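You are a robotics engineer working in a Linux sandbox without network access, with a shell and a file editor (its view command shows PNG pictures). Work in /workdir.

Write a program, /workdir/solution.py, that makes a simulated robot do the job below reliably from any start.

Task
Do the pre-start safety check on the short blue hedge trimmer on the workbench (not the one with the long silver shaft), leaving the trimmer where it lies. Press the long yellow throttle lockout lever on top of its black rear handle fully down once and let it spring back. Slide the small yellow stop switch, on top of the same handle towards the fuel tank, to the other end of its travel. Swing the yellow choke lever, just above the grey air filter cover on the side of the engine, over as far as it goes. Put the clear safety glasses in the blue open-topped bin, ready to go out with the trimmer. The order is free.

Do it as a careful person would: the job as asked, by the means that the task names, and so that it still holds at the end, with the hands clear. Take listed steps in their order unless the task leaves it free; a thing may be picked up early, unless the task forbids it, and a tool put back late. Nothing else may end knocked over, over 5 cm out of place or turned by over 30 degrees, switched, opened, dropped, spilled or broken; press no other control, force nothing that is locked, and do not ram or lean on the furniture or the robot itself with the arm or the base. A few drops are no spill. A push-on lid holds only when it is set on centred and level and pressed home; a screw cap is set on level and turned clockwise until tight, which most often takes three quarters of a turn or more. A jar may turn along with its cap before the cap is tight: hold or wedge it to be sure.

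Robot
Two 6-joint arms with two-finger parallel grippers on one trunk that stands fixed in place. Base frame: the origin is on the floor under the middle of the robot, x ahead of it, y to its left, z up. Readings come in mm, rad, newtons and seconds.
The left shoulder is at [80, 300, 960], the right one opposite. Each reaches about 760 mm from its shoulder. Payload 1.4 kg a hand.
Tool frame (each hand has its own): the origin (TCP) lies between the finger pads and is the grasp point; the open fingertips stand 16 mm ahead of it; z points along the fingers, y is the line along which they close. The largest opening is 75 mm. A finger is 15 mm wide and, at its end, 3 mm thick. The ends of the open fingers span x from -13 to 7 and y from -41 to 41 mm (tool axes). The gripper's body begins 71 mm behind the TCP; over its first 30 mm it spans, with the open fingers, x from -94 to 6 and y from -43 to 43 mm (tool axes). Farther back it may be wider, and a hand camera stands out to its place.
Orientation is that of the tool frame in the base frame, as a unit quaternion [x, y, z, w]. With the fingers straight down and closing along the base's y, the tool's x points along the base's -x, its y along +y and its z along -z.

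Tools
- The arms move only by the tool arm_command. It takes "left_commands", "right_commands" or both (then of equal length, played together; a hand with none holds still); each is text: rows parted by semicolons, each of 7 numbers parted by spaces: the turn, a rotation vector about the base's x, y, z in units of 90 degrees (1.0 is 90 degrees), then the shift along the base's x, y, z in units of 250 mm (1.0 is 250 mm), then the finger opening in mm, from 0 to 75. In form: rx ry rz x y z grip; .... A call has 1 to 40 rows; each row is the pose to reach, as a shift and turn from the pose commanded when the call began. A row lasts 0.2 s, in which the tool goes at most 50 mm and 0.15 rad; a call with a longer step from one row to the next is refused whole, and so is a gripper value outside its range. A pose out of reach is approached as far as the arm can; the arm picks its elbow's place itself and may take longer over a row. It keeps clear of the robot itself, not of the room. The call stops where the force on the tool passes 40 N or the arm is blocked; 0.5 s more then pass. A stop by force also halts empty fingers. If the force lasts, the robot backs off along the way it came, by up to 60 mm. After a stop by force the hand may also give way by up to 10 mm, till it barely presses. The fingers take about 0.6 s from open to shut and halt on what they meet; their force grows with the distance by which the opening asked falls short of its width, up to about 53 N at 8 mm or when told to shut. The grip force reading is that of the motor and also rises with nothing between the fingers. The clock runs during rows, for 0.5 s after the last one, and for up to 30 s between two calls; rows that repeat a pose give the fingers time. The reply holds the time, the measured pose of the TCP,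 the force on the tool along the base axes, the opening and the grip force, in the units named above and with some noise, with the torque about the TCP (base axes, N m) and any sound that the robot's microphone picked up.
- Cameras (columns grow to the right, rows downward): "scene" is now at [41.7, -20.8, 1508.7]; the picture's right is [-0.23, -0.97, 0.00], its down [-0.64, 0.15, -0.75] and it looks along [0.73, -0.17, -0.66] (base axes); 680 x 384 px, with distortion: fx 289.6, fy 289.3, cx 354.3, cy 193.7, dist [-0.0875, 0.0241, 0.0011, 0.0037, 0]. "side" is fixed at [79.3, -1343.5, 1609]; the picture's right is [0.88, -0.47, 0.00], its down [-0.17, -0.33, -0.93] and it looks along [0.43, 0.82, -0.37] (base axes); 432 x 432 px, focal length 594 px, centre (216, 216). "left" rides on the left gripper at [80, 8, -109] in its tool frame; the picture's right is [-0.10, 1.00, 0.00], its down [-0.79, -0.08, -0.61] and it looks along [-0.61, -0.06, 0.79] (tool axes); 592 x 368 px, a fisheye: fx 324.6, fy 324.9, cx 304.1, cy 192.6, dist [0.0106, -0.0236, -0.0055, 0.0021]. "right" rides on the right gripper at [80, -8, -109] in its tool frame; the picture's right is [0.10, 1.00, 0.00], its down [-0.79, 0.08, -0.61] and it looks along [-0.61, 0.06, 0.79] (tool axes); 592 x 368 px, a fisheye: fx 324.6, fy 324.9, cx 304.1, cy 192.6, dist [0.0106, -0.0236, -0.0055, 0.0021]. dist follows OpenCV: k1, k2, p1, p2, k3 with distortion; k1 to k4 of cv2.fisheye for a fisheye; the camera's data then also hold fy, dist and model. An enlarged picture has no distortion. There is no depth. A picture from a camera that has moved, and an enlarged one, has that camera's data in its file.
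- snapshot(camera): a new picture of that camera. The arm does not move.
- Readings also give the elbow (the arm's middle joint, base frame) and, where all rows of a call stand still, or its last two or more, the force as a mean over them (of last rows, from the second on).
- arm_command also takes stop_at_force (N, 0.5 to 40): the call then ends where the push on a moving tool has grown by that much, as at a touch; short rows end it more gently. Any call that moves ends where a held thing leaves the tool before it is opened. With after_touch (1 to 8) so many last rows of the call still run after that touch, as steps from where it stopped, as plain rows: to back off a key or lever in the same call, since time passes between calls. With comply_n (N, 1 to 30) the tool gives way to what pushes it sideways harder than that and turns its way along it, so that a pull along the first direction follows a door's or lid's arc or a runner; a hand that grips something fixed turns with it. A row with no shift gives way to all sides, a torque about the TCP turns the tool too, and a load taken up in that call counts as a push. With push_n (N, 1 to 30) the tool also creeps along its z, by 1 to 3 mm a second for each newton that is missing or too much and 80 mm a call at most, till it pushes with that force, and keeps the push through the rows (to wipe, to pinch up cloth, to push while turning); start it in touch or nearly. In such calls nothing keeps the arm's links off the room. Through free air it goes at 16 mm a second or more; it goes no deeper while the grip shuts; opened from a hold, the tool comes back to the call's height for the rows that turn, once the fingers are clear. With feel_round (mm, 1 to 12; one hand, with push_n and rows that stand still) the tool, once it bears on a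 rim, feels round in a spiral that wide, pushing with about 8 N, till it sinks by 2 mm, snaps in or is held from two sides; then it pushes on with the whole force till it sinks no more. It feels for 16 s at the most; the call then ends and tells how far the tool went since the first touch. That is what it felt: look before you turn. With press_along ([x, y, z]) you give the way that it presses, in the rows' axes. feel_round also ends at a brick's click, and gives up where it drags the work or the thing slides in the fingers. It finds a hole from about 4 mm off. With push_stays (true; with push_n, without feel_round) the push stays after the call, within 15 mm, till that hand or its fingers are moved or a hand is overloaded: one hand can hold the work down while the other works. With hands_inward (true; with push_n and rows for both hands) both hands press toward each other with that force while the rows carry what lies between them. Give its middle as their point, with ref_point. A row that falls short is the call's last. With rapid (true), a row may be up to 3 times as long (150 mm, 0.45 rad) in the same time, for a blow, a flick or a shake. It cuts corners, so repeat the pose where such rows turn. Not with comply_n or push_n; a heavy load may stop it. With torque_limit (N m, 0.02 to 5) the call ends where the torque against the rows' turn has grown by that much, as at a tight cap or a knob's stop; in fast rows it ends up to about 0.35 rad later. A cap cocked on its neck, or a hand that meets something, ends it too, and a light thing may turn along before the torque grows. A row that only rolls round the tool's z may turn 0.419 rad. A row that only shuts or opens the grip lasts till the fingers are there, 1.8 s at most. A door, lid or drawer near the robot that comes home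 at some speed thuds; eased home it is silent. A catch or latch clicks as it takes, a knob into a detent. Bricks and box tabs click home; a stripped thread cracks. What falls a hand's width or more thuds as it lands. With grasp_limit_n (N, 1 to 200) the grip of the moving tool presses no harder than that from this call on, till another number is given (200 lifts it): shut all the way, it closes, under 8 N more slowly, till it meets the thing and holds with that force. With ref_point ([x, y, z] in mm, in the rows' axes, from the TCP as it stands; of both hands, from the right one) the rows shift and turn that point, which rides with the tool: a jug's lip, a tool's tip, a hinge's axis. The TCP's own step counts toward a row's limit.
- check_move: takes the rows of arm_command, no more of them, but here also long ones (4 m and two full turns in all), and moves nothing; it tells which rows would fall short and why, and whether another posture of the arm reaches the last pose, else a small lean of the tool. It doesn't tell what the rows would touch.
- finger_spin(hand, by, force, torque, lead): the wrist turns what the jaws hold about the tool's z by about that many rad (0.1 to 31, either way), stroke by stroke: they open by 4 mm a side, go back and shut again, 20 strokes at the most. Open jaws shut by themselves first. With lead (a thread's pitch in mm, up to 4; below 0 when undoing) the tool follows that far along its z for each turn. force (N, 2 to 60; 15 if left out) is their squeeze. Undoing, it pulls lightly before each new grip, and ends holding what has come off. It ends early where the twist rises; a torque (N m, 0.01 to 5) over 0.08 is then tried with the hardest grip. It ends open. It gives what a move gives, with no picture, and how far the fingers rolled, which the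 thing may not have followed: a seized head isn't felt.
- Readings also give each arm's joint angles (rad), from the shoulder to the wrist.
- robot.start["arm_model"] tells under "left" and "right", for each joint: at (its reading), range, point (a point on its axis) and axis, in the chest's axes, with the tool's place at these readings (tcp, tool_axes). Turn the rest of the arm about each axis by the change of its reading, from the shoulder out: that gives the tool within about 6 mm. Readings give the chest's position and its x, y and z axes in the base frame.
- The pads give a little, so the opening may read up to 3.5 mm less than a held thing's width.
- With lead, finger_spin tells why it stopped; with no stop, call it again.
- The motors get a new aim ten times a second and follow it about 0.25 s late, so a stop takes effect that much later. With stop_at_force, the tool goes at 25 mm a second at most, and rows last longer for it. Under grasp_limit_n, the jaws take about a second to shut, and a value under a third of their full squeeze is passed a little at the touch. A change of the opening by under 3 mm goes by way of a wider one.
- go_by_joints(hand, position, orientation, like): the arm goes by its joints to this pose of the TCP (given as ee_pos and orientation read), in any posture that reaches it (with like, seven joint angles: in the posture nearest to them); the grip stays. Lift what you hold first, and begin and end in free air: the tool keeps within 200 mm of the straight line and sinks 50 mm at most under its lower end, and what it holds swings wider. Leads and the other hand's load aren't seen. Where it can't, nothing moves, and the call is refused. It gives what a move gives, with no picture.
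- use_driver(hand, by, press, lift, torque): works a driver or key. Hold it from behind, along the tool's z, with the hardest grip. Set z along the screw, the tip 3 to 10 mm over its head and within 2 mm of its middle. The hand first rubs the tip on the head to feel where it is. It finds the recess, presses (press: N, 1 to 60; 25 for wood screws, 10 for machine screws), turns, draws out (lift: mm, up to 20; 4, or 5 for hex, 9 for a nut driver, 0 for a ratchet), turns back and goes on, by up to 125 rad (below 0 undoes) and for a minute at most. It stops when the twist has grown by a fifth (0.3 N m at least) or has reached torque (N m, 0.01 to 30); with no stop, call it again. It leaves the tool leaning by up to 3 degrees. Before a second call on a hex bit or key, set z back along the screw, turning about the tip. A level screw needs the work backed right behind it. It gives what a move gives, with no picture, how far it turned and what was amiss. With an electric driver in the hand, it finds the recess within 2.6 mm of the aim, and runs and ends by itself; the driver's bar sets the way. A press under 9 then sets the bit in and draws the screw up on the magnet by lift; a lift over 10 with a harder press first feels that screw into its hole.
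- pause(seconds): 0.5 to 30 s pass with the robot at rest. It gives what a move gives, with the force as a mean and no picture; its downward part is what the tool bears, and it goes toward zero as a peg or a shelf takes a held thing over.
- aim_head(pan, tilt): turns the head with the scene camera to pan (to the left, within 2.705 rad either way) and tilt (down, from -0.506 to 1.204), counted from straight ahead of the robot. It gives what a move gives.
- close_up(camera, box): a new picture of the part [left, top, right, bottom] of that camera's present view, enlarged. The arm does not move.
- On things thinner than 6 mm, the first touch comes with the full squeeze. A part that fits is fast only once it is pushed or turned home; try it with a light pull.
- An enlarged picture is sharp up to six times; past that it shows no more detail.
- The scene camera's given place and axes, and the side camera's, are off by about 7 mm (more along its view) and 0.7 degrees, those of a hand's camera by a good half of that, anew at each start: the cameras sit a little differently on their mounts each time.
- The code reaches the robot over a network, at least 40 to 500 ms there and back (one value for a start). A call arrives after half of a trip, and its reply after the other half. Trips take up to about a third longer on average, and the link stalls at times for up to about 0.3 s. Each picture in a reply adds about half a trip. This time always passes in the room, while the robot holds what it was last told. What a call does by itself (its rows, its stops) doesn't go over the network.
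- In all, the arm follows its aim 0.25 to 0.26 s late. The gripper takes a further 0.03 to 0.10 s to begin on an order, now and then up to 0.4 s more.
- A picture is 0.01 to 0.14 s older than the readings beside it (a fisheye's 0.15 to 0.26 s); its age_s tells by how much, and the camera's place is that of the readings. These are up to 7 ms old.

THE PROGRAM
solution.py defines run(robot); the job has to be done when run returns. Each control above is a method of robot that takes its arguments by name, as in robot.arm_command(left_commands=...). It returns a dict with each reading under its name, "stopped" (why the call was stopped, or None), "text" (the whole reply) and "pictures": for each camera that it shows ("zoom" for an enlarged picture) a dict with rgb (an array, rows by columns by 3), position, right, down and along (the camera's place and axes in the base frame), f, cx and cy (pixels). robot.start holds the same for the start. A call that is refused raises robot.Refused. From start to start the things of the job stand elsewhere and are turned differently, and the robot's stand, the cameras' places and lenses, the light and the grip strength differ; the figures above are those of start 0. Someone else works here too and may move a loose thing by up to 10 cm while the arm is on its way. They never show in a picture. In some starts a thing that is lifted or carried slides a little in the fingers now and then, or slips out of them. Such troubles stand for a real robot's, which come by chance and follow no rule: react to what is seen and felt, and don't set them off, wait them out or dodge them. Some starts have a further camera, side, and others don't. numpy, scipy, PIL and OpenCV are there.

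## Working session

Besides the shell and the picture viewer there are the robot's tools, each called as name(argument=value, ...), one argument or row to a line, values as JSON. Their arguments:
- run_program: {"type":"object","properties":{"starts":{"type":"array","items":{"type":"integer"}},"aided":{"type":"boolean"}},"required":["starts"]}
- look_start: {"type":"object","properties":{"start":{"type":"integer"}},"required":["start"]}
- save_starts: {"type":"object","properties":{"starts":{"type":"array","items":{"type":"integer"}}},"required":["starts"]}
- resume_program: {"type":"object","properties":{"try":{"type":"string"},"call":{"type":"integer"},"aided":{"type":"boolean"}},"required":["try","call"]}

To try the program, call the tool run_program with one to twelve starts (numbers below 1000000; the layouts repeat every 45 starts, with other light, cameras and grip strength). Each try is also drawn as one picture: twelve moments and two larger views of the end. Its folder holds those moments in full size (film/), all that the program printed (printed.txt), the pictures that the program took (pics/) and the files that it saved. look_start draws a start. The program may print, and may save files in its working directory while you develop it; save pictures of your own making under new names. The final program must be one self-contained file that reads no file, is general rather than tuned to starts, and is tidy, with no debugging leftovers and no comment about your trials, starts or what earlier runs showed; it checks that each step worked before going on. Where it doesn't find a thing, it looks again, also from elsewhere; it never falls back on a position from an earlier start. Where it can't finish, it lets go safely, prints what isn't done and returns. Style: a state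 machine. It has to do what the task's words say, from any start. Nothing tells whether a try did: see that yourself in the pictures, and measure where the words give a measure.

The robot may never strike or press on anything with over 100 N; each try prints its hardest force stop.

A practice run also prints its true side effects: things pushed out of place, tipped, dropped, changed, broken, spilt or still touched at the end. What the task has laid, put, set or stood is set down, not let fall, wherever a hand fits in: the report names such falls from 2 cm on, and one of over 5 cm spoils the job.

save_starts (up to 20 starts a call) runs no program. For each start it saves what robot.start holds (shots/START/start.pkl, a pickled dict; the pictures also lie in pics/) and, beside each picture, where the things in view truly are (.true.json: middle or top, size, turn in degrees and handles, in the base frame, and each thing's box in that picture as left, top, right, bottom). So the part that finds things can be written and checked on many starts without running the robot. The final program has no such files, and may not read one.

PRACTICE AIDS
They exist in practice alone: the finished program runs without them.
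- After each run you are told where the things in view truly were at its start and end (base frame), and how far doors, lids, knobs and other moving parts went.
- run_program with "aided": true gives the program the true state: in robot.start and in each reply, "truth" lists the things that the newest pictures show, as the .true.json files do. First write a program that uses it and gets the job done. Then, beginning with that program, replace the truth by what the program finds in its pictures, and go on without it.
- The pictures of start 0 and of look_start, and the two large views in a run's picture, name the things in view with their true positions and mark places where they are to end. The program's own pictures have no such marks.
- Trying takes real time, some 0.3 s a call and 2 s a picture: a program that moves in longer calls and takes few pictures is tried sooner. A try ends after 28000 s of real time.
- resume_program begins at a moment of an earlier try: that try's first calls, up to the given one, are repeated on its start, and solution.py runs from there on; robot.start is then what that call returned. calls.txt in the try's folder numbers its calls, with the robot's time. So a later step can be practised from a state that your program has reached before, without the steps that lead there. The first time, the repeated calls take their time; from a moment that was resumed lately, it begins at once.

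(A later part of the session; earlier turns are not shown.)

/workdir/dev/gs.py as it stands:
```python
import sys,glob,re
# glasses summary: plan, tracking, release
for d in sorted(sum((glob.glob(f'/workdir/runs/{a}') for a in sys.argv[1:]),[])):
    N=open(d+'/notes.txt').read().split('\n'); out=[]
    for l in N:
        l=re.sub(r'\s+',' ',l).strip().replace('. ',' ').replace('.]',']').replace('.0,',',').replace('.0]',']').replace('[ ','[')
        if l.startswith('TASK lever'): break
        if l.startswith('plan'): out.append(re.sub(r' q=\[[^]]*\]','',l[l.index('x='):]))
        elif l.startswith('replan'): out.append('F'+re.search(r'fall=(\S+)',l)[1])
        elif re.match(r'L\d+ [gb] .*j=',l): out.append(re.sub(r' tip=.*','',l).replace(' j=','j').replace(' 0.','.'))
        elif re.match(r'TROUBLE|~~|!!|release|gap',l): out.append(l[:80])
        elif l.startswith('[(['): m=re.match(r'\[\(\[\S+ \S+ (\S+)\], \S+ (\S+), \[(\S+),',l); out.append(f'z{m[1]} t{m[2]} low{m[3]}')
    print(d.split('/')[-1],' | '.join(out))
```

View /workdir/dev/v.png

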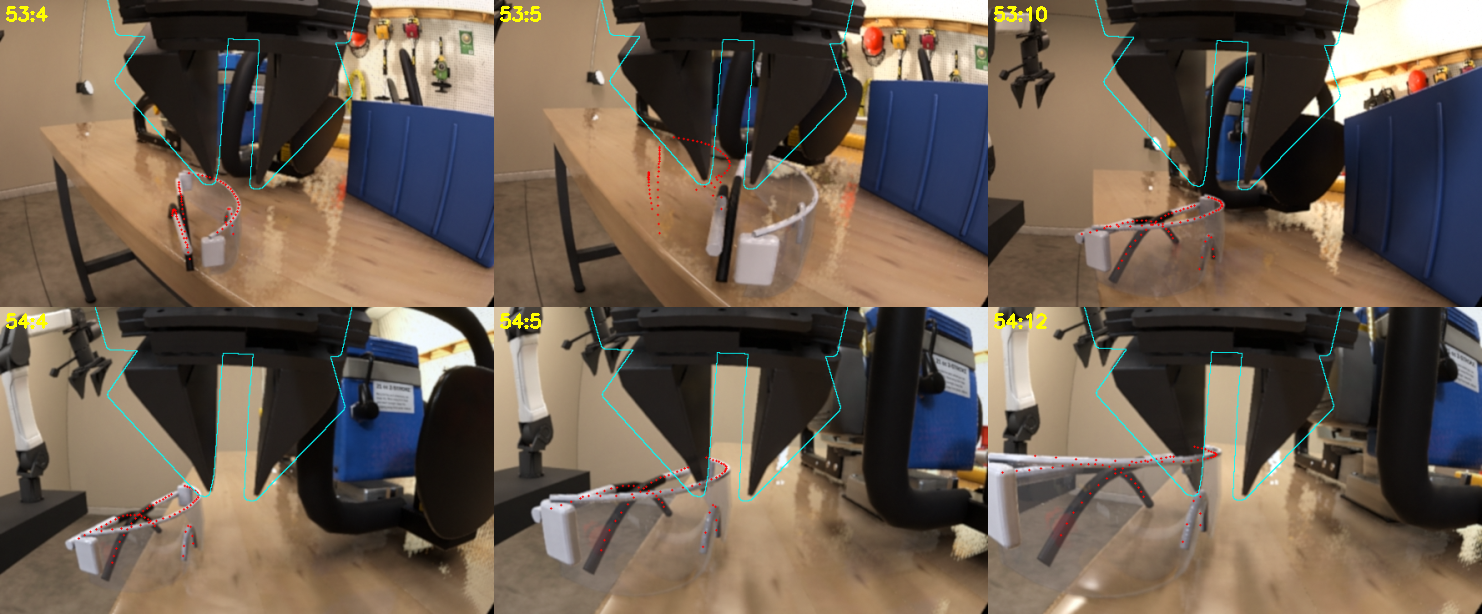

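run_program(
  starts=[57,58,59,61,62,64,65,66,67,70,71,72],
  aided=true,
)

```text
start 57: the program ran to its end; ended at 156 s after 120 calls; force stops 0; side effects: none; picture: runs/031_start57/film.png
truly, at the start (base frame, mm): short hedge trimmer throttle lockout lever middle [640.0, 139.0, 1046.0], turned to -0.0 degrees (shut 0.0, open 9.0); short hedge trimmer stop switch middle [640.0, 80.0, 1065.0], slid to -0.0 (shut 0.0, open 11.0); short hedge trimmer choke lever middle [578.0, -132.0, 1065.0], turned to 0.0 degrees (shut 0.0, open 45.0); safety glasses middle [502.0, -357.0, 941.0], turned 174.0 degrees; parts bin middle [548.0, -526.0, 982.0], turned 180.0 degrees; safety glasses right temple middle [495.0, -380.0, 947.0], turned to -0.0 degrees (shut 0.0, open 88.0); safety glasses left temple middle [503.0, -388.0, 947.0], turned to -0.0 degrees (shut 0.0, open 88.0); short hedge trimmer filter cover knob middle [536.0, -126.0, 1023.0], turned to 0.0 degrees (shut 0.0, open 90.0); short hedge trimmer air filter cover middle [551.0, -126.0, 1024.0], turned to 0.0 degrees (shut 0.0, open 100.0); short hedge trimmer spark plug boot middle [605.0, -201.0, 1036.0], turned to -0.0 degrees (shut 0.0, open 38.0); short hedge trimmer primer bulb middle [582.0, -73.0, 995.0], slid to -0.0 (shut 0.0, open 6.0); short hedge trimmer throttle trigger middle [640.0, 101.0, 1012.0], turned to -0.0 degrees (shut 0.0, open 22.0); short hedge trimmer middle [642.0, -45.0, 1024.0], turned -90.0 degrees
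truly, at the end (base frame, mm): short hedge trimmer throttle lockout lever middle [640.0, 139.0, 1046.0], turned to -0.0 degrees (shut 0.0, open 9.0); short hedge trimmer stop switch middle [640.0, 69.0, 1067.0], slid to 11.0 (shut 0.0, open 11.0); short hedge trimmer choke lever middle [570.0, -125.0, 1065.0], turned to 45.0 degrees (shut 0.0, open 45.0); safety glasses middle [563.0, -504.0, 945.0], turned 109.0 degrees; parts bin middle [548.0, -526.0, 982.0], turned 180.0 degrees; safety glasses left temple middle [535.0, -519.0, 951.0], turned to -0.0 degrees (shut 0.0, open 88.0); safety glasses right temple middle [538.0, -508.0, 951.0], turned to 0.1 degrees (shut 0.0, open 88.0)
truly, parts that move: short hedge trimmer throttle lockout lever turns from 0 (shut) to 9 (open) degrees: -0 at the start, -0 to 8.9 on the way, -0 at the end; short hedge trimmer stop switch slides from 0 (shut) to 11 (open) mm: -0 at the start, -0 to 11 on the way, 11 at the end; short hedge trimmer choke lever turns from 0 (shut) to 45 (open) degrees: 0 at the start, 0 to 45 on the way, 45 at the end; safety glasses right temple turns from 0 (shut) to 88 (open) degrees: -0 at the start, -0 to 0.1 on the way, 0.1 at the end; safety glasses left temple turns from 0 (shut) to 88 (open) degrees: -0 at the start, -0 to 0.1 on the way, -0 at the end; short hedge trimmer filter cover knob turns from 0 (shut) to 90 (open) degrees: 0 at the start, 0 to 0 on the way, 0 at the end; short hedge trimmer air filter cover turns from 0 (shut) to 100 (open) degrees: 0 at the start, 0 to 0 on the way, 0 at the end; short hedge trimmer spark plug boot turns from 0 (shut) to 38 (open) degrees: -0 at the start, -0 to -0 on the way, -0 at the end
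The whole job is done.

start 58: the program ran to its end; ended at 252 s after 169 calls; force stops 0; side effects: none; picture: runs/031_start58/film.png
truly, at the start (base frame, mm): short hedge trimmer throttle lockout lever middle [690.0, 293.0, 1046.0], turned to -0.0 degrees (shut 0.0, open 9.0); short hedge trimmer stop switch middle [690.0, 234.0, 1065.0], slid to -0.0 (shut 0.0, open 11.0); short hedge trimmer choke lever middle [628.0, 22.0, 1065.0], turned to 0.0 degrees (shut 0.0, open 45.0); safety glasses middle [561.0, -157.0, 941.0], turned -90.0 degrees; parts bin middle [598.0, -358.0, 982.0], turned 114.0 degrees; safety glasses right temple middle [585.0, -161.0, 947.0], turned to -0.0 degrees (shut 0.0, open 88.0); short hedge trimmer throttle trigger middle [690.0, 255.0, 1012.0], turned to -0.0 degrees (shut 0.0, open 22.0); safety glasses left temple middle [592.0, -152.0, 947.0], turned to -0.0 degrees (shut 0.0, open 88.0); short hedge trimmer primer bulb middle [632.0, 81.0, 995.0], slid to -0.0 (shut 0.0, open 6.0); short hedge trimmer filter cover knob middle [586.0, 28.0, 1023.0], turned to 0.0 degrees (shut 0.0, open 90.0); short hedge trimmer air filter cover middle [601.0, 28.0, 1024.0], turned to 0.0 degrees (shut 0.0, open 100.0); short hedge trimmer fuel cap middle [690.0, 153.0, 1062.0], turned -90.0 degrees; short hedge trimmer starter handle middle [645.0, 118.0, 1123.0], slid to -0.0 (shut 0.0, open 450.0); short hedge trimmer middle [692.0, 109.0, 1024.0], turned -90.0 degrees
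truly, at the end (base frame, mm): short hedge trimmer throttle lockout lever middle [690.0, 293.0, 1046.0], turned to -0.0 degrees (shut 0.0, open 9.0); short hedge trimmer stop switch middle [690.0, 223.0, 1067.0], slid to 11.0 (shut 0.0, open 11.0); short hedge trimmer choke lever middle [620.0, 29.0, 1065.0], turned to 43.4 degrees (shut 0.0, open 45.0); safety glasses middle [595.0, -369.0, 945.0], turned 176.0 degrees; parts bin middle [598.0, -358.0, 982.0], turned 114.0 degrees
truly, parts that move: short hedge trimmer throttle lockout lever turns from 0 (shut) to 9 (open) degrees: -0 at the start, -0 to 9 on the way, -0 at the end; short hedge trimmer stop switch slides from 0 (shut) to 11 (open) mm: -0 at the start, -0 to 11 on the way, 11 at the end; short hedge trimmer choke lever turns from 0 (shut) to 45 (open) degrees: 0 at the start, 0 to 45 on the way, 43.4 at the end; safety glasses right temple turns from 0 (shut) to 88 (open) degrees: -0 at the start, -0 to 0.1 on the way, 0.1 at the end; short hedge trimmer throttle trigger turns from 0 (shut) to 22 (open) degrees: -0 at the start, -0 to -0 on the way, -0 at the end; safety glasses left temple turns from 0 (shut) to 88 (open) degrees: -0 at the start, -0 to -0 on the way, 0 at the end; short hedge trimmer primer bulb slides from 0 (shut) to 6 (open) mm: -0 at the start, -0 to -0 on the way, -0 at the end; short hedge trimmer filter cover knob turns from 0 (shut) to 90 (open) degrees: 0 at the start, 0 to 0 on the way, 0 at the end
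Trouble: the glasses could not be recognised from the hand.
Trouble: the glasses could not be recognised from the hand.
Trouble: the glasses could not be recognised from the hand.
The whole job is done.

start 59: the program ran to its end; ended at 140 s after 107 calls; force stops 0; side effects: none; picture: runs/031_start59/film.png
truly, at the start (base frame, mm): short hedge trimmer throttle lockout lever middle [590.0, 164.0, 1046.0], turned to -0.0 degrees (shut 0.0, open 9.0); short hedge trimmer stop switch middle [590.0, 105.0, 1065.0], slid to -0.0 (shut 0.0, open 11.0); short hedge trimmer choke lever middle [528.0, -107.0, 1065.0], turned to 0.0 degrees (shut 0.0, open 45.0); safety glasses middle [389.0, -211.0, 941.0], turned -91.0 degrees; parts bin middle [489.0, -496.0, 982.0], turned -113.0 degrees; safety glasses right temple middle [413.0, -216.0, 947.0], turned to 0.0 degrees (shut 0.0, open 88.0); safety glasses left temple middle [420.0, -207.0, 947.0], turned to 0.0 degrees (shut 0.0, open 88.0); short hedge trimmer throttle trigger middle [590.0, 126.0, 1012.0], turned to -0.0 degrees (shut 0.0, open 22.0); short hedge trimmer fuel cap middle [590.0, 24.0, 1062.0], turned -90.0 degrees; short hedge trimmer starter handle middle [545.0, -11.0, 1123.0], slid to -0.0 (shut 0.0, open 450.0); short hedge trimmer primer bulb middle [532.0, -48.0, 995.0], slid to -0.0 (shut 0.0, open 6.0); short hedge trimmer spark plug boot middle [555.0, -176.0, 1036.0], turned to -0.0 degrees (shut 0.0, open 38.0); short hedge trimmer filter cover knob middle [486.0, -101.0, 1023.0], turned to 0.0 degrees (shut 0.0, open 90.0); short hedge trimmer air filter cover middle [501.0, -101.0, 1024.0], turned to 0.0 degrees (shut 0.0, open 100.0)
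truly, at the end (base frame, mm): short hedge trimmer throttle lockout lever middle [590.0, 164.0, 1046.0], turned to -0.0 degrees (shut 0.0, open 9.0); short hedge trimmer stop switch middle [590.0, 94.0, 1067.0], slid to 11.0 (shut 0.0, open 11.0); short hedge trimmer choke lever middle [520.0, -100.0, 1065.0], turned to 45.0 degrees (shut 0.0, open 45.0); safety glasses middle [476.0, -495.0, 945.0], turned 167.0 degrees; parts bin middle [489.0, -496.0, 982.0], turned -113.0 degrees; safety glasses right temple middle [467.0, -517.0, 951.0], turned to -0.0 degrees (shut 0.0, open 88.0); safety glasses left temple middle [474.0, -526.0, 951.0], turned to -0.0 degrees (shut 0.0, open 88.0)
truly, parts that move: short hedge trimmer throttle lockout lever turns from 0 (shut) to 9 (open) degrees: -0 at the start, -0 to 9 on the way, -0 at the end; short hedge trimmer stop switch slides from 0 (shut) to 11 (open) mm: -0 at the start, -0 to 11 on the way, 11 at the end; short hedge trimmer choke lever turns from 0 (shut) to 45 (open) degrees: 0 at the start, 0 to 45 on the way, 45 at the end; safety glasses right temple turns from 0 (shut) to 88 (open) degrees: 0 at the start, 0 to 0 on the way, -0 at the end; safety glasses left temple turns from 0 (shut) to 88 (open) degrees: 0 at the start, 0 to 0 on the way, -0 at the end; short hedge trimmer throttle trigger turns from 0 (shut) to 22 (open) degrees: -0 at the start, -0 to -0 on the way, -0 at the end; short hedge trimmer starter handle slides from 0 (shut) to 450 (open) mm: -0 at the start, -0 to -0 on the way, -0 at the end; short hedge trimmer primer bulb slides from 0 (shut) to 6 (open) mm: -0 at the start, -0 to -0 on the way, -0 at the end
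The whole job is done.

start 61: the program ran to its end; ended at 172 s after 105 calls; force stops 0; side effects: none; picture: runs/031_start61/film.png
truly, at the start (base frame, mm): short hedge trimmer throttle lockout lever middle [540.0, 234.0, 1046.0], turned to -0.0 degrees (shut 0.0, open 9.0); short hedge trimmer stop switch middle [540.0, 175.0, 1065.0], slid to -0.0 (shut 0.0, open 11.0); short hedge trimmer choke lever middle [478.0, -37.0, 1065.0], turned to 0.0 degrees (shut 0.0, open 45.0); safety glasses middle [411.0, -216.0, 941.0], turned -90.0 degrees; parts bin middle [533.0, -445.0, 982.0], turned -116.0 degrees; short hedge trimmer throttle trigger middle [540.0, 196.0, 1012.0], turned to -0.0 degrees (shut 0.0, open 22.0); short hedge trimmer fuel cap middle [540.0, 94.0, 1062.0], turned -90.0 degrees; short hedge trimmer starter handle middle [495.0, 59.0, 1123.0], slid to -0.0 (shut 0.0, open 450.0); safety glasses right temple middle [435.0, -220.0, 947.0], turned to -0.0 degrees (shut 0.0, open 88.0); short hedge trimmer primer bulb middle [482.0, 22.0, 995.0], slid to -0.0 (shut 0.0, open 6.0); safety glasses left temple middle [442.0, -211.0, 947.0], turned to -0.0 degrees (shut 0.0, open 88.0); short hedge trimmer filter cover knob middle [436.0, -31.0, 1023.0], turned to 0.0 degrees (shut 0.0, open 90.0); short hedge trimmer air filter cover middle [451.0, -31.0, 1024.0], turned to 0.0 degrees (shut 0.0, open 100.0); short hedge trimmer middle [542.0, 50.0, 1024.0], turned -90.0 degrees
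truly, at the end (base frame, mm): short hedge trimmer throttle lockout lever middle [540.0, 234.0, 1046.0], turned to -0.0 degrees (shut 0.0, open 9.0); short hedge trimmer stop switch middle [540.0, 164.0, 1067.0], slid to 11.0 (shut 0.0, open 11.0); short hedge trimmer choke lever middle [470.0, -30.0, 1065.0], turned to 45.0 degrees (shut 0.0, open 45.0); safety glasses middle [512.0, -433.0, 945.0], turned -35.0 degrees; parts bin middle [533.0, -445.0, 982.0], turned -116.0 degrees
truly, parts that move: short hedge trimmer throttle lockout lever turns from 0 (shut) to 9 (open) degrees: -0 at the start, -0 to 9 on the way, -0 at the end; short hedge trimmer stop switch slides from 0 (shut) to 11 (open) mm: -0 at the start, -0 to 11 on the way, 11 at the end; short hedge trimmer choke lever turns from 0 (shut) to 45 (open) degrees: 0 at the start, 0 to 45 on the way, 45 at the end; short hedge trimmer throttle trigger turns from 0 (shut) to 22 (open) degrees: -0 at the start, -0 to -0 on the way, -0 at the end; short hedge trimmer starter handle slides from 0 (shut) to 450 (open) mm: -0 at the start, -0 to -0 on the way, -0 at the end; safety glasses right temple turns from 0 (shut) to 88 (open) degrees: -0 at the start, -0 to 0.1 on the way, -0 at the end; short hedge trimmer primer bulb slides from 0 (shut) to 6 (open) mm: -0 at the start, -0 to -0 on the way, -0 at the end; safety glasses left temple turns from 0 (shut) to 88 (open) degrees: -0 at the start, -0 to 0.1 on the way, 0 at the end
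The whole job is done.

start 62: the program ran to its end; ended at 177 s after 108 calls; force stops 0; side effects: none; picture: runs/031_start62/film.png
truly, at the start (base frame, mm): short hedge trimmer throttle lockout lever middle [590.0, 246.0, 1046.0], turned to -0.0 degrees (shut 0.0, open 9.0); short hedge trimmer stop switch middle [590.0, 187.0, 1065.0], slid to -0.0 (shut 0.0, open 11.0); short hedge trimmer choke lever middle [528.0, -25.0, 1065.0], turned to 0.0 degrees (shut 0.0, open 45.0); safety glasses middle [431.0, -154.0, 941.0], turned 89.0 degrees; parts bin middle [542.0, -413.0, 982.0], turned -99.0 degrees; safety glasses left temple middle [400.0, -158.0, 947.0], turned to -0.0 degrees (shut 0.0, open 88.0); safety glasses right temple middle [407.0, -149.0, 947.0], turned to -0.0 degrees (shut 0.0, open 88.0); short hedge trimmer throttle trigger middle [590.0, 208.0, 1012.0], turned to -0.0 degrees (shut 0.0, open 22.0); short hedge trimmer filter cover knob middle [486.0, -19.0, 1023.0], turned to 0.0 degrees (shut 0.0, open 90.0); short hedge trimmer spark plug boot middle [555.0, -94.0, 1036.0], turned to -0.0 degrees (shut 0.0, open 38.0); short hedge trimmer air filter cover middle [501.0, -19.0, 1024.0], turned to 0.0 degrees (shut 0.0, open 100.0); short hedge trimmer primer bulb middle [532.0, 34.0, 995.0], slid to -0.0 (shut 0.0, open 6.0); short hedge trimmer fuel cap middle [590.0, 106.0, 1062.0], turned -90.0 degrees; short hedge trimmer middle [592.0, 62.0, 1024.0], turned -90.0 degrees; short hedge trimmer starter handle middle [545.0, 71.0, 1123.0], slid to -0.0 (shut 0.0, open 450.0)
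truly, at the end (base frame, mm): short hedge trimmer throttle lockout lever middle [590.0, 246.0, 1046.0], turned to -0.0 degrees (shut 0.0, open 9.0); short hedge trimmer stop switch middle [590.0, 176.0, 1067.0], slid to 11.0 (shut 0.0, open 11.0); short hedge trimmer choke lever middle [520.0, -18.0, 1065.0], turned to 45.0 degrees (shut 0.0, open 45.0); safety glasses middle [563.0, -404.0, 945.0], turned 24.0 degrees; parts bin middle [542.0, -413.0, 982.0], turned -99.0 degrees
truly, parts that move: short hedge trimmer throttle lockout lever turns from 0 (shut) to 9 (open) degrees: -0 at the start, -0 to 8.9 on the way, -0 at the end; short hedge trimmer stop switch slides from 0 (shut) to 11 (open) mm: -0 at the start, -0 to 11 on the way, 11 at the end; short hedge trimmer choke lever turns from 0 (shut) to 45 (open) degrees: 0 at the start, 0 to 45 on the way, 45 at the end; safety glasses left temple turns from 0 (shut) to 88 (open) degrees: -0 at the start, -0 to 1.4 on the way, 0.6 at the end; safety glasses right temple turns from 0 (shut) to 88 (open) degrees: -0 at the start, -0 to 1.8 on the way, 0 at the end; short hedge trimmer throttle trigger turns from 0 (shut) to 22 (open) degrees: -0 at the start, -0 to -0 on the way, -0 at the end; short hedge trimmer filter cover knob turns from 0 (shut) to 90 (open) degrees: 0 at the start, 0 to 0 on the way, 0 at the end; short hedge trimmer spark plug boot turns from 0 (shut) to 38 (open) degrees: -0 at the start, -0 to -0 on the way, -0 at the end
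The whole job is done.

start 64: the program ran to its end; ended at 171 s after 123 calls; force stops 0; side effects: none; picture: runs/031_start64/film.png
truly, at the start (base frame, mm): short hedge trimmer throttle lockout lever middle [540.0, 270.0, 1046.0], turned to -0.0 degrees (shut 0.0, open 9.0); short hedge trimmer stop switch middle [540.0, 211.0, 1065.0], slid to -0.0 (shut 0.0, open 11.0); short hedge trimmer choke lever middle [478.0, -1.0, 1065.0], turned to 0.0 degrees (shut 0.0, open 45.0); safety glasses middle [384.0, -192.0, 941.0], turned 83.0 degrees; parts bin middle [554.0, -453.0, 982.0], turned 168.0 degrees; short hedge trimmer throttle trigger middle [540.0, 232.0, 1012.0], turned to -0.0 degrees (shut 0.0, open 22.0); short hedge trimmer fuel cap middle [540.0, 130.0, 1062.0], turned -90.0 degrees; short hedge trimmer starter handle middle [495.0, 95.0, 1123.0], slid to -0.0 (shut 0.0, open 450.0); short hedge trimmer primer bulb middle [482.0, 58.0, 995.0], slid to -0.0 (shut 0.0, open 6.0); safety glasses left temple middle [353.0, -193.0, 947.0], turned to -0.0 degrees (shut 0.0, open 88.0); short hedge trimmer filter cover knob middle [436.0, 5.0, 1023.0], turned to 0.0 degrees (shut 0.0, open 90.0); safety glasses right temple middle [361.0, -185.0, 947.0], turned to -0.0 degrees (shut 0.0, open 88.0); short hedge trimmer air filter cover middle [451.0, 5.0, 1024.0], turned to 0.0 degrees (shut 0.0, open 100.0); short hedge trimmer middle [542.0, 86.0, 1024.0], turned -90.0 degrees; short hedge trimmer spark plug boot middle [505.0, -70.0, 1036.0], turned to -0.0 degrees (shut 0.0, open 38.0)
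truly, at the end (base frame, mm): short hedge trimmer throttle lockout lever middle [540.0, 270.0, 1046.0], turned to -0.0 degrees (shut 0.0, open 9.0); short hedge trimmer stop switch middle [540.0, 200.0, 1067.0], slid to 11.0 (shut 0.0, open 11.0); short hedge trimmer choke lever middle [470.0, 6.0, 1065.0], turned to 45.0 degrees (shut 0.0, open 45.0); safety glasses middle [580.0, -458.0, 945.0], turned 35.0 degrees; parts bin middle [555.0, -453.0, 982.0], turned 168.0 degrees
truly, parts that move: short hedge trimmer throttle lockout lever turns from 0 (shut) to 9 (open) degrees: -0 at the start, -0 to 8.9 on the way, -0 at the end; short hedge trimmer stop switch slides from 0 (shut) to 11 (open) mm: -0 at the start, -0 to 11 on the way, 11 at the end; short hedge trimmer choke lever turns from 0 (shut) to 45 (open) degrees: 0 at the start, 0 to 45 on the way, 45 at the end; short hedge trimmer throttle trigger turns from 0 (shut) to 22 (open) degrees: -0 at the start, -0 to -0 on the way, -0 at the end; short hedge trimmer starter handle slides from 0 (shut) to 450 (open) mm: -0 at the start, -0 to -0 on the way, -0 at the end; short hedge trimmer primer bulb slides from 0 (shut) to 6 (open) mm: -0 at the start, -0 to -0 on the way, -0 at the end; safety glasses left temple turns from 0 (shut) to 88 (open) degrees: -0 at the start, -0 to 1.4 on the way, -0 at the end; short hedge trimmer filter cover knob turns from 0 (shut) to 90 (open) degrees: 0 at the start, 0 to 0 on the way, 0 at the end
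Trouble: the right arm was stopped: stopped in row 4 (right hand): the held thing left the tool; the commanded pose is now the measured one.
The whole job is done.

start 65: the program ran to its end; ended at 235 s after 126 calls; force stops 0; side effects: none; picture: runs/031_start65/film.png
truly, at the start (base frame, mm): short hedge trimmer throttle lockout lever middle [590.0, 177.0, 1046.0], turned to -0.0 degrees (shut 0.0, open 9.0); short hedge trimmer stop switch middle [590.0, 118.0, 1065.0], slid to -0.0 (shut 0.0, open 11.0); short hedge trimmer choke lever middle [528.0, -94.0, 1065.0], turned to 0.0 degrees (shut 0.0, open 45.0); safety glasses middle [418.0, -156.0, 941.0], turned -69.0 degrees; parts bin middle [545.0, -547.0, 982.0], turned 158.0 degrees; safety glasses right temple middle [442.0, -152.0, 947.0], turned to -0.0 degrees (shut 0.0, open 88.0); safety glasses left temple middle [445.0, -142.0, 947.0], turned to -0.0 degrees (shut 0.0, open 88.0); short hedge trimmer filter cover knob middle [486.0, -88.0, 1023.0], turned to 0.0 degrees (shut 0.0, open 90.0); short hedge trimmer air filter cover middle [501.0, -88.0, 1024.0], turned to 0.0 degrees (shut 0.0, open 100.0); short hedge trimmer spark plug boot middle [555.0, -163.0, 1036.0], turned to -0.0 degrees (shut 0.0, open 38.0); short hedge trimmer throttle trigger middle [590.0, 139.0, 1012.0], turned to -0.0 degrees (shut 0.0, open 22.0); short hedge trimmer primer bulb middle [532.0, -35.0, 995.0], slid to -0.0 (shut 0.0, open 6.0); short hedge trimmer middle [592.0, -7.0, 1024.0], turned -90.0 degrees; short hedge trimmer fuel cap middle [590.0, 37.0, 1062.0], turned -90.0 degrees
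truly, at the end (base frame, mm): short hedge trimmer throttle lockout lever middle [590.0, 177.0, 1046.0], turned to -0.0 degrees (shut 0.0, open 9.0); short hedge trimmer stop switch middle [590.0, 107.0, 1067.0], slid to 11.0 (shut 0.0, open 11.0); short hedge trimmer choke lever middle [520.0, -87.0, 1065.0], turned to 45.0 degrees (shut 0.0, open 45.0); safety glasses middle [546.0, -501.0, 945.0], turned -153.0 degrees; parts bin middle [545.0, -547.0, 982.0], turned 158.0 degrees; safety glasses right temple middle [553.0, -524.0, 951.0], turned to 0.0 degrees (shut 0.0, open 88.0)
truly, parts that move: short hedge trimmer throttle lockout lever turns from 0 (shut) to 9 (open) degrees: -0 at the start, -0 to 9 on the way, -0 at the end; short hedge trimmer stop switch slides from 0 (shut) to 11 (open) mm: -0 at the start, -0 to 11 on the way, 11 at the end; short hedge trimmer choke lever turns from 0 (shut) to 45 (open) degrees: 0 at the start, 0 to 45 on the way, 45 at the end; safety glasses right temple turns from 0 (shut) to 88 (open) degrees: -0 at the start, -0 to 0.1 on the way, 0 at the end; safety glasses left temple turns from 0 (shut) to 88 (open) degrees: -0 at the start, -0 to 0.2 on the way, 0 at the end; short hedge trimmer filter cover knob turns from 0 (shut) to 90 (open) degrees: 0 at the start, 0 to 0 on the way, 0 at the end; short hedge trimmer air filter cover turns from 0 (shut) to 100 (open) degrees: 0 at the start, 0 to 0 on the way, 0 at the end; short hedge trimmer spark plug boot turns from 0 (shut) to 38 (open) degrees: -0 at the start, -0 to -0 on the way, -0 at the end
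Trouble: the bin could not be recognised from the hand.
The whole job is done.

start 66: the program ran to its end; ended at 140 s after 105 calls; force stops 0; side effects: none; picture: runs/031_start66/film.png
truly, at the start (base frame, mm): short hedge trimmer throttle lockout lever middle [590.0, 177.0, 1046.0], turned to -0.0 degrees (shut 0.0, open 9.0); short hedge trimmer stop switch middle [590.0, 118.0, 1065.0], slid to -0.0 (shut 0.0, open 11.0); short hedge trimmer choke lever middle [528.0, -94.0, 1065.0], turned to 0.0 degrees (shut 0.0, open 45.0); safety glasses middle [428.0, -244.0, 941.0], turned -92.0 degrees; parts bin middle [480.0, -533.0, 982.0], turned -166.0 degrees; safety glasses right temple middle [452.0, -249.0, 947.0], turned to -0.0 degrees (shut 0.0, open 88.0); safety glasses left temple middle [459.0, -241.0, 947.0], turned to -0.0 degrees (shut 0.0, open 88.0); short hedge trimmer filter cover knob middle [486.0, -88.0, 1023.0], turned to 0.0 degrees (shut 0.0, open 90.0); short hedge trimmer air filter cover middle [501.0, -88.0, 1024.0], turned to 0.0 degrees (shut 0.0, open 100.0); short hedge trimmer spark plug boot middle [555.0, -163.0, 1036.0], turned to -0.0 degrees (shut 0.0, open 38.0); short hedge trimmer throttle trigger middle [590.0, 139.0, 1012.0], turned to -0.0 degrees (shut 0.0, open 22.0); short hedge trimmer primer bulb middle [532.0, -35.0, 995.0], slid to -0.0 (shut 0.0, open 6.0); short hedge trimmer middle [592.0, -7.0, 1024.0], turned -90.0 degrees; short hedge trimmer fuel cap middle [590.0, 37.0, 1062.0], turned -90.0 degrees
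truly, at the end (base frame, mm): short hedge trimmer throttle lockout lever middle [590.0, 177.0, 1046.0], turned to -0.0 degrees (shut 0.0, open 9.0); short hedge trimmer stop switch middle [590.0, 107.0, 1067.0], slid to 11.0 (shut 0.0, open 11.0); short hedge trimmer choke lever middle [520.0, -87.0, 1065.0], turned to 45.0 degrees (shut 0.0, open 45.0); safety glasses middle [498.0, -526.0, 945.0], turned -84.0 degrees; parts bin middle [480.0, -533.0, 982.0], turned -166.0 degrees; safety glasses right temple middle [523.0, -528.0, 951.0], turned to 0.3 degrees (shut 0.0, open 88.0); safety glasses left temple middle [528.0, -519.0, 951.0], turned to 0.1 degrees (shut 0.0, open 88.0)
truly, parts that move: short hedge trimmer throttle lockout lever turns from 0 (shut) to 9 (open) degrees: -0 at the start, -0 to 9 on the way, -0 at the end; short hedge trimmer stop switch slides from 0 (shut) to 11 (open) mm: -0 at the start, -0 to 11 on the way, 11 at the end; short hedge trimmer choke lever turns from 0 (shut) to 45 (open) degrees: 0 at the start, 0 to 45 on the way, 45 at the end; safety glasses right temple turns from 0 (shut) to 88 (open) degrees: -0 at the start, -0 to 0.4 on the way, 0.3 at the end; safety glasses left temple turns from 0 (shut) to 88 (open) degrees: -0 at the start, -0 to 0.3 on the way, 0.1 at the end; short hedge trimmer filter cover knob turns from 0 (shut) to 90 (open) degrees: 0 at the start, 0 to 0 on the way, 0 at the end; short hedge trimmer air filter cover turns from 0 (shut) to 100 (open) degrees: 0 at the start, 0 to 0 on the way, 0 at the end; short hedge trimmer spark plug boot turns from 0 (shut) to 38 (open) degrees: -0 at the start, -0 to -0 on the way, -0 at the end
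The whole job is done.

start 67: the program ran to its end; ended at 158 s after 113 calls; force stops 0; side effects: none; picture: runs/031_start67/film.png
truly, at the start (base frame, mm): short hedge trimmer throttle lockout lever middle [590.0, 203.0, 1046.0], turned to -0.0 degrees (shut 0.0, open 9.0); short hedge trimmer stop switch middle [590.0, 144.0, 1065.0], slid to -0.0 (shut 0.0, open 11.0); short hedge trimmer choke lever middle [528.0, -68.0, 1065.0], turned to 0.0 degrees (shut 0.0, open 45.0); safety glasses middle [461.0, -247.0, 941.0], turned -90.0 degrees; parts bin middle [471.0, -534.0, 982.0], turned -43.0 degrees; safety glasses right temple middle [485.0, -251.0, 947.0], turned to -0.0 degrees (shut 0.0, open 88.0); safety glasses left temple middle [492.0, -242.0, 947.0], turned to -0.0 degrees (shut 0.0, open 88.0); short hedge trimmer filter cover knob middle [486.0, -62.0, 1023.0], turned to 0.0 degrees (shut 0.0, open 90.0); short hedge trimmer spark plug boot middle [555.0, -137.0, 1036.0], turned to -0.0 degrees (shut 0.0, open 38.0); short hedge trimmer throttle trigger middle [590.0, 165.0, 1012.0], turned to -0.0 degrees (shut 0.0, open 22.0); short hedge trimmer air filter cover middle [501.0, -62.0, 1024.0], turned to 0.0 degrees (shut 0.0, open 100.0); short hedge trimmer primer bulb middle [532.0, -9.0, 995.0], slid to -0.0 (shut 0.0, open 6.0); short hedge trimmer middle [592.0, 19.0, 1024.0], turned -90.0 degrees; short hedge trimmer fuel cap middle [590.0, 63.0, 1062.0], turned -90.0 degrees; short hedge trimmer starter handle middle [545.0, 28.0, 1123.0], slid to -0.0 (shut 0.0, open 450.0)
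truly, at the end (base frame, mm): short hedge trimmer throttle lockout lever middle [590.0, 203.0, 1046.0], turned to -0.0 degrees (shut 0.0, open 9.0); short hedge trimmer stop switch middle [590.0, 133.0, 1067.0], slid to 11.0 (shut 0.0, open 11.0); short hedge trimmer choke lever middle [520.0, -61.0, 1065.0], turned to 45.0 degrees (shut 0.0, open 45.0); safety glasses middle [473.0, -539.0, 945.0], turned 30.0 degrees; parts bin middle [471.0, -534.0, 982.0], turned -43.0 degrees; safety glasses right temple middle [464.0, -516.0, 951.0], turned to 0.0 degrees (shut 0.0, open 88.0)
truly, parts that move: short hedge trimmer throttle lockout lever turns from 0 (shut) to 9 (open) degrees: -0 at the start, -0 to 9 on the way, -0 at the end; short hedge trimmer stop switch slides from 0 (shut) to 11 (open) mm: -0 at the start, -0 to 11 on the way, 11 at the end; short hedge trimmer choke lever turns from 0 (shut) to 45 (open) degrees: 0 at the start, 0 to 45 on the way, 45 at the end; safety glasses right temple turns from 0 (shut) to 88 (open) degrees: -0 at the start, -0 to 0.6 on the way, 0 at the end; safety glasses left temple turns from 0 (shut) to 88 (open) degrees: -0 at the start, -0 to 0.3 on the way, 0.2 at the end; short hedge trimmer filter cover knob turns from 0 (shut) to 90 (open) degrees: 0 at the start, 0 to 0 on the way, 0 at the end; short hedge trimmer spark plug boot turns from 0 (shut) to 38 (open) degrees: -0 at the start, -0 to -0 on the way, -0 at the end; short hedge trimmer throttle trigger turns from 0 (shut) to 22 (open) degrees: -0 at the start, -0 to -0 on the way, -0 at the end
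The whole job is done.

start 70: the program ran to its end; ended at 165 s after 101 calls; force stops 0; side effects: none; picture: runs/031_start70/film.png
truly, at the start (base frame, mm): short hedge trimmer throttle lockout lever middle [549.0, 270.0, 1046.0], turned to -0.0 degrees (shut 0.0, open 9.0); short hedge trimmer stop switch middle [549.0, 211.0, 1065.0], slid to -0.0 (shut 0.0, open 11.0); short hedge trimmer choke lever middle [487.0, -1.0, 1065.0], turned to 0.0 degrees (shut 0.0, open 45.0); safety glasses middle [420.0, -180.0, 941.0], turned -90.0 degrees; parts bin middle [617.0, -391.0, 982.0], turned 39.0 degrees; safety glasses right temple middle [444.0, -184.0, 947.0], turned to -0.0 degrees (shut 0.0, open 88.0); safety glasses left temple middle [451.0, -175.0, 947.0], turned to -0.0 degrees (shut 0.0, open 88.0); short hedge trimmer throttle trigger middle [549.0, 232.0, 1012.0], turned to -0.0 degrees (shut 0.0, open 22.0); short hedge trimmer primer bulb middle [491.0, 58.0, 995.0], slid to -0.0 (shut 0.0, open 6.0); short hedge trimmer spark plug boot middle [514.0, -70.0, 1036.0], turned to -0.0 degrees (shut 0.0, open 38.0); short hedge trimmer fuel cap middle [549.0, 130.0, 1062.0], turned -90.0 degrees; short hedge trimmer filter cover knob middle [445.0, 5.0, 1023.0], turned to 0.0 degrees (shut 0.0, open 90.0); short hedge trimmer air filter cover middle [460.0, 5.0, 1024.0], turned to 0.0 degrees (shut 0.0, open 100.0); short hedge trimmer starter handle middle [504.0, 95.0, 1123.0], slid to -0.0 (shut 0.0, open 450.0); short hedge trimmer middle [551.0, 86.0, 1024.0], turned -90.0 degrees
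truly, at the end (base frame, mm): short hedge trimmer throttle lockout lever middle [549.0, 270.0, 1046.0], turned to -0.0 degrees (shut 0.0, open 9.0); short hedge trimmer stop switch middle [549.0, 200.0, 1067.0], slid to 11.0 (shut 0.0, open 11.0); short hedge trimmer choke lever middle [479.0, 6.0, 1065.0], turned to 45.0 degrees (shut 0.0, open 45.0); safety glasses middle [613.0, -396.0, 945.0], turned 2.0 degrees; parts bin middle [616.0, -392.0, 982.0], turned 39.0 degrees
truly, parts that move: short hedge trimmer throttle lockout lever turns from 0 (shut) to 9 (open) degrees: -0 at the start, -0 to 9 on the way, -0 at the end; short hedge trimmer stop switch slides from 0 (shut) to 11 (open) mm: -0 at the start, -0 to 11 on the way, 11 at the end; short hedge trimmer choke lever turns from 0 (shut) to 45 (open) degrees: 0 at the start, 0 to 45 on the way, 45 at the end; safety glasses right temple turns from 0 (shut) to 88 (open) degrees: -0 at the start, -0 to 0.4 on the way, 0.3 at the end; safety glasses left temple turns from 0 (shut) to 88 (open) degrees: -0 at the start, -0 to 0.1 on the way, 0.1 at the end; short hedge trimmer throttle trigger turns from 0 (shut) to 22 (open) degrees: -0 at the start, -0 to -0 on the way, -0 at the end; short hedge trimmer primer bulb slides from 0 (shut) to 6 (open) mm: -0 at the start, -0 to -0 on the way, -0 at the end; short hedge trimmer spark plug boot turns from 0 (shut) to 38 (open) degrees: -0 at the start, -0 to -0 on the way, -0 at the end
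The whole job is done.

start 71: the program ran to its end; ended at 158 s after 116 calls; force stops 0; side effects: safety glasses was dropped, not set down; safety glasses was let fall 13 cm into its place; picture: runs/031_start71/film.png
truly, at the start (base frame, mm): short hedge trimmer throttle lockout lever middle [590.0, 224.0, 1046.0], turned to -0.0 degrees (shut 0.0, open 9.0); short hedge trimmer stop switch middle [590.0, 165.0, 1065.0], slid to -0.0 (shut 0.0, open 11.0); short hedge trimmer choke lever middle [528.0, -47.0, 1065.0], turned to 0.0 degrees (shut 0.0, open 45.0); safety glasses middle [413.0, -95.0, 941.0], turned 59.0 degrees; parts bin middle [576.0, -458.0, 982.0], turned -84.0 degrees; safety glasses left temple middle [385.0, -83.0, 947.0], turned to -0.0 degrees (shut 0.0, open 88.0); safety glasses right temple middle [395.0, -79.0, 947.0], turned to 0.0 degrees (shut 0.0, open 88.0); short hedge trimmer throttle trigger middle [590.0, 186.0, 1012.0], turned to -0.0 degrees (shut 0.0, open 22.0); short hedge trimmer spark plug boot middle [555.0, -116.0, 1036.0], turned to -0.0 degrees (shut 0.0, open 38.0); short hedge trimmer filter cover knob middle [486.0, -41.0, 1023.0], turned to 0.0 degrees (shut 0.0, open 90.0); short hedge trimmer air filter cover middle [501.0, -41.0, 1024.0], turned to 0.0 degrees (shut 0.0, open 100.0); short hedge trimmer primer bulb middle [532.0, 12.0, 995.0], slid to -0.0 (shut 0.0, open 6.0); short hedge trimmer fuel cap middle [590.0, 84.0, 1062.0], turned -90.0 degrees; short hedge trimmer middle [592.0, 40.0, 1024.0], turned -90.0 degrees; short hedge trimmer starter handle middle [545.0, 49.0, 1123.0], slid to -0.0 (shut 0.0, open 450.0)
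truly, at the end (base frame, mm): short hedge trimmer throttle lockout lever middle [590.0, 224.0, 1046.0], turned to -0.0 degrees (shut 0.0, open 9.0); short hedge trimmer stop switch middle [590.0, 154.0, 1067.0], slid to 11.0 (shut 0.0, open 11.0); short hedge trimmer choke lever middle [520.0, -40.0, 1065.0], turned to 45.0 degrees (shut 0.0, open 45.0); safety glasses middle [617.0, -489.0, 944.0], turned 9.0 degrees; parts bin middle [575.0, -457.0, 982.0], turned -84.0 degrees
truly, parts that move: short hedge trimmer throttle lockout lever turns from 0 (shut) to 9 (open) degrees: -0 at the start, -0 to 9 on the way, -0 at the end; short hedge trimmer stop switch slides from 0 (shut) to 11 (open) mm: -0 at the start, -0 to 11 on the way, 11 at the end; short hedge trimmer choke lever turns from 0 (shut) to 45 (open) degrees: 0 at the start, 0 to 45 on the way, 45 at the end; safety glasses left temple turns from 0 (shut) to 88 (open) degrees: -0 at the start, -0 to 4.5 on the way, -0 at the end; safety glasses right temple turns from 0 (shut) to 88 (open) degrees: 0 at the start, 0 to 1.3 on the way, -0 at the end; short hedge trimmer throttle trigger turns from 0 (shut) to 22 (open) degrees: -0 at the start, -0 to -0 on the way, -0 at the end; short hedge trimmer spark plug boot turns from 0 (shut) to 38 (open) degrees: -0 at the start, -0 to -0 on the way, -0 at the end; short hedge trimmer filter cover knob turns from 0 (shut) to 90 (open) degrees: 0 at the start, 0 to 0 on the way, 0 at the end
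The whole job is done.

start 72: the program ran to its end; ended at 174 s after 102 calls; force stops 0; side effects: none; picture: runs/031_start72/film.png
truly, at the start (base frame, mm): short hedge trimmer throttle lockout lever middle [590.0, 289.0, 1046.0], turned to -0.0 degrees (shut 0.0, open 9.0); short hedge trimmer stop switch middle [590.0, 230.0, 1065.0], slid to -0.0 (shut 0.0, open 11.0); short hedge trimmer choke lever middle [528.0, 18.0, 1065.0], turned to 0.0 degrees (shut 0.0, open 45.0); safety glasses middle [413.0, -141.0, 941.0], turned -73.0 degrees; parts bin middle [525.0, -398.0, 982.0], turned -94.0 degrees; safety glasses right temple middle [437.0, -138.0, 947.0], turned to -0.0 degrees (shut 0.0, open 88.0); safety glasses left temple middle [442.0, -128.0, 947.0], turned to -0.0 degrees (shut 0.0, open 88.0); short hedge trimmer throttle trigger middle [590.0, 251.0, 1012.0], turned to -0.0 degrees (shut 0.0, open 22.0); short hedge trimmer primer bulb middle [532.0, 77.0, 995.0], slid to -0.0 (shut 0.0, open 6.0); short hedge trimmer spark plug boot middle [555.0, -51.0, 1036.0], turned to -0.0 degrees (shut 0.0, open 38.0); short hedge trimmer filter cover knob middle [486.0, 24.0, 1023.0], turned to 0.0 degrees (shut 0.0, open 90.0); short hedge trimmer air filter cover middle [501.0, 24.0, 1024.0], turned to 0.0 degrees (shut 0.0, open 100.0); short hedge trimmer fuel cap middle [590.0, 149.0, 1062.0], turned -90.0 degrees; short hedge trimmer starter handle middle [545.0, 114.0, 1123.0], slid to -0.0 (shut 0.0, open 450.0); short hedge trimmer middle [592.0, 105.0, 1024.0], turned -90.0 degrees
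truly, at the end (base frame, mm): short hedge trimmer throttle lockout lever middle [590.0, 289.0, 1046.0], turned to -0.0 degrees (shut 0.0, open 9.0); short hedge trimmer stop switch middle [590.0, 219.0, 1067.0], slid to 11.0 (shut 0.0, open 11.0); short hedge trimmer choke lever middle [520.0, 25.0, 1065.0], turned to 45.0 degrees (shut 0.0, open 45.0); safety glasses middle [518.0, -395.0, 945.0], turned -173.0 degrees; parts bin middle [525.0, -398.0, 982.0], turned -94.0 degrees; safety glasses right temple middle [517.0, -419.0, 951.0], turned to -0.0 degrees (shut 0.0, open 88.0)
truly, parts that move: short hedge trimmer throttle lockout lever turns from 0 (shut) to 9 (open) degrees: -0 at the start, -0 to 9 on the way, -0 at the end; short hedge trimmer stop switch slides from 0 (shut) to 11 (open) mm: -0 at the start, -0 to 11 on the way, 11 at the end; short hedge trimmer choke lever turns from 0 (shut) to 45 (open) degrees: 0 at the start, 0 to 45 on the way, 45 at the end; safety glasses right temple turns from 0 (shut) to 88 (open) degrees: -0 at the start, -0 to -0 on the way, -0 at the end; safety glasses left temple turns from 0 (shut) to 88 (open) degrees: -0 at the start, -0 to -0 on the way, 0 at the end; short hedge trimmer throttle trigger turns from 0 (shut) to 22 (open) degrees: -0 at the start, -0 to -0 on the way, -0 at the end; short hedge trimmer primer bulb slides from 0 (shut) to 6 (open) mm: -0 at the start, -0 to -0 on the way, -0 at the end; short hedge trimmer spark plug boot turns from 0 (shut) to 38 (open) degrees: -0 at the start, -0 to -0 on the way, -0 at the end
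The whole job is done.
```

```bash
cd /workdir/dev; python3 gs.py '031_start58' '031_start64' '031_start65' '031_start71' | cut -c1-1100; grep -n "load\|held\|release" ../runs/031_start71/notes.txt | cut -c1-200; grep -A14 "^choke [lr]" ../runs/031_start58/notes.txt | cut -c1-100 | tail -3; grep "push" ../runs/031_start58/notes.txt;  tail -5 ../runs/031_start58/notes.txt
```

```text
031_start58 x=23 dip=90 fwd=-20 lean=20 -> fall=12 low=1 tilt=19 roll=-7 clear=5 | L4 g.79j19/7 | L5 g.19 LOSTj5/3 | TROUBLE the glasses could not be recognised from the hand | x=31 dip=66 fwd=-19 lean=20 -> fall=0 low=1 tilt=8 roll=8 clear=5 | L10 g.87j20/5 | L11 g.76j6/2 | L12 g.76j2/3 | L13 g.74j8/2 | L14 g.74j5/1 | L15 g.74j4/1 | L16 g.62j7/2 | L17 g.74j6/4 | L18 g.70j5/1 | L19 g.32 LOSTj4/3 | TROUBLE the glasses could not be recognised from the hand | x=-36 dip=72 fwd=28 lean=20 -> fall=8 low=2 tilt=14 roll=9 clear=6 | L24 g.38 LOSTj47/4 | TROUBLE the glasses could not be recognised from the hand | x=32 dip=78 fwd=-23 lean=20 -> fall=5 low=1 tilt=7 roll=-3 clear=4 | L29 g.72j18/5 | L30 g.67j7/1 | L31 g.72j3/0 | L32 g.59j4/1 | gap 4.4 | L33 g.55j3/4 | L34 b.74j27/7 | L35 g.63j2/2 | F3 | L36 g.52j1/1 | L37 b.71j12/2 | F5 | L38 b.69j16/4 | F5 | L39 b.84j11/3 | F5 | release [0.3 -0.2 -4.3] 4.4 [3.5 -0.7 1.8] | L40 b.67j6/3 | z967 t19 low922 | gap 0.1 | L41 b.64j20/6 | z945 t0 low924
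031_start64 x=-32 dip=72 fwd=-21 lean=0 -> fall=0 low=1 tilt=11 roll=-11 clear=1 | L4 g.83j7/5 | L5 g.88j3/3 | L6 g.86j2/0 | L7 g.80j1/3 | gap 4.3 | !! stopped in row 4 (right hand): the held thing left the tool; the commanded po | TROUBLE the right arm was stopped: stopped in row 4 (right hand): the held thing | release [0 -0.9 0.8] 0.1 [1.8 0.2 1.8] | L8 b.00 LOSTj0/0 | z941 t0 low920 | gap 0.0 | x=-42 dip=72 fwd=-27 lean=0 -> fall=-0 low=2 tilt=7 roll=-7 clear=4 | L13 g.84j9/4 | L14 g.77j1/2 | L15 g.76j5/3 | L16 g.80j1/1 | gap 4.5 | L17 g.67j5/3 | L18 b.85j14/5 | L19 g.64j1/2 | F0 | L20 g.70j2/1 | L21 b.79j10/1 | F0 | L22 g.47 LOSTj2/1 | L23 g held.51 LOSTj9/15 | L24 b.87j9/0 | F0 | L25 b.72j1/1 | F0 | release [-3.9 1.5 -12.2] 4.8 [4.7 -3.4 6 ] | L26 b.00 LOSTj0/0 | z953 t8 low922 | gap 0.2 | L27 b.79j24/3 | z945 t0 low924
031_start65 x=-31 dip=36 fwd=22 lean=0 -> fall=-0 low=2 tilt=8 roll=8 clear=8 | L4 g.79j21/1 | L5 g.68j4/1 | L6 g.74j4/3 | gap 5.4 | L7 g.75j7/2 | L8 b.39 LOSTj31/8 | TROUBLE the bin could not be recognised from the hand | release [0.7 -0.8 -12.6] 4.7 [-5.2 -0.2 2.4] | L9 b.00 LOSTj0/0 | z950 t11 low915 | gap 0.1 | x=-47 dip=66 fwd=34 lean=0 -> fall=9 low=0 tilt=16 roll=9 clear=5 | L14 g.90j15/1 | L15 g.96j2/0 | L16 g.93j1/0 | gap 3.8 | L17 g.81j5/7 | L18 b.60j39/6 | L19 g.98j2/1 | F8 | L20 g.93j1/1 | L21 b.40 LOSTj16/2 | L22 b.27 LOSTj5/1 | L23 b.30 LOSTj5/1 | release [-1.6 1.6 -0.2] 4.4 [-12.9 4.1 -3.6] | L24 b.00 LOSTj0/0 | z950 t7 low921 | gap 0.1 | L25 b.67j47/6 | z945 t0 low924
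031_start71 x=-29 dip=48 fwd=-10 lean=0 -> fall=-0 low=2 tilt=8 roll=-8 clear=17 | L4 g.89j6/1 | L5 g.73j3/1 | L6 g.90j10/2 | L7 g.79j2/2 | gap 4.3 | L8 g.50 LOSTj0/1 | L9 g held.49 LOSTj19/11 | L10 b.62j4/3 | L11 g.64j7/2 | F-1 | L12 g.77j8/2 | L13 b.80j5/1 | F-0 | L14 g.43 LOSTj6/2 | L15 g held.36 LOSTj31/25 | L16 b.80j7/1 | F-0 | L17 g.26 LOSTj6/3 | L18 g held.35 LOSTj22/11 | L19 b.43 LOSTj4/2 | release [-10.3 4.1 -27.7] 4.7 [-4.5 2.2 5.2] | L20 b.27 LOSTj9/2 | z950 t9 low924 | gap 4.1 | release [-13 5.3 -31.6] 4.2 [-6.7 3.2 7 ] | L21 b.30 LOSTj6/2 | z950 t8 low923 | gap 3.6 | release [-5.3 3.5 -16.6] 3.6 [-3.7 2.1 4.7] | L22 b.40 LOSTj8/2 | z952 t11 low924 | gap 5.3 | L23 b.67j9/2 | z944 t90 low920
19:  load 4.3 [([416.0, -94.0, 993.0], 52.0, 9, [961.0, 1025.0]), ([576.0, -458.0, 982.0], -84.0, 0, [920.0, 1045.0])]
21: L9 g held 0.49 LOST j=19/11 tip=[-40 -14  12] gap=4
24:  load 4.2 [([379.0, -373.0, 1098.0], -7.0, 7, [1068.0, 1128.0]), ([576.0, -458.0, 982.0], -84.0, 0, [920.0, 1045.0])]
28:  load 4.4 [([563.0, -458.0, 1081.0], 5.0, 20, [1041.0, 1121.0]), ([576.0, -458.0, 982.0], -84.0, 0, [920.0, 1045.0])]
32:  load 4.5 [([568.0, -463.0, 1010.0], 6.0, 16, [976.0, 1043.0]), ([576.0, -458.0, 982.0], -84.0, 0, [920.0, 1045.0])]
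34: L15 g held 0.36 LOST j=31/25 tip=[ -2 -26 -13] gap=4
37:  load 4.3 [([567.0, -469.0, 970.0], 6.0, 12, [941.0, 998.0]), ([576.0, -458.0, 982.0], -84.0, 0, [920.0, 1045.0])]
39: L18 g held 0.35 LOST j=22/11 tip=[-23  -3  22] gap=4
41:release [-10.3   4.1 -27.7] 4.7 [-4.5  2.2  5.2]
45:release [-13.    5.3 -31.6] 4.2 [-6.7  3.2  7. ]
49:release [ -5.3   3.5 -16.6] 3.6 [-3.7  2.1  4.7]
  push [ -68. -142.  148.] [ 6. -7.  3.]
  push [ -69. -141.  148.] [ 5. -7.  2.]
  push [ -70. -141.  148.] [ 6. -8.  2.]
  push [ -68. -142.  148.] [ 6. -7.  3.]
  push [ -69. -141.  148.] [ 5. -7.  2.]
  push [ -70. -141.  148.] [ 6. -8.  2.]
  push [ -74. -140.  147.] [ 4. -6.  3.]
  push [ -77. -138.  144.] [ 5. -8.  4.]
  push [ -81. -136.  144.] [ 2. -6.  1.]
  push [ -83. -134.  144.] [ 4. -7.  3.]
  push [ -86. -132.  145.] [ 2. -5.  2.]
  push [ -89. -129.  143.] [ 2. -5.  2.]
  push [ -91. -125.  143.] [ 2. -6.  2.]
  push [ -91. -125.  143.] [ 2. -6.  2.]
  travel left 27 [136.  72. 312.]
 L62 t 106/111 [688 153 933] -0 -0.0 11.0 43.4
   switch 0.95 -20 -12 3 13 33 43 31
   choke 0.95 312 351 397 442 496 518 464
```

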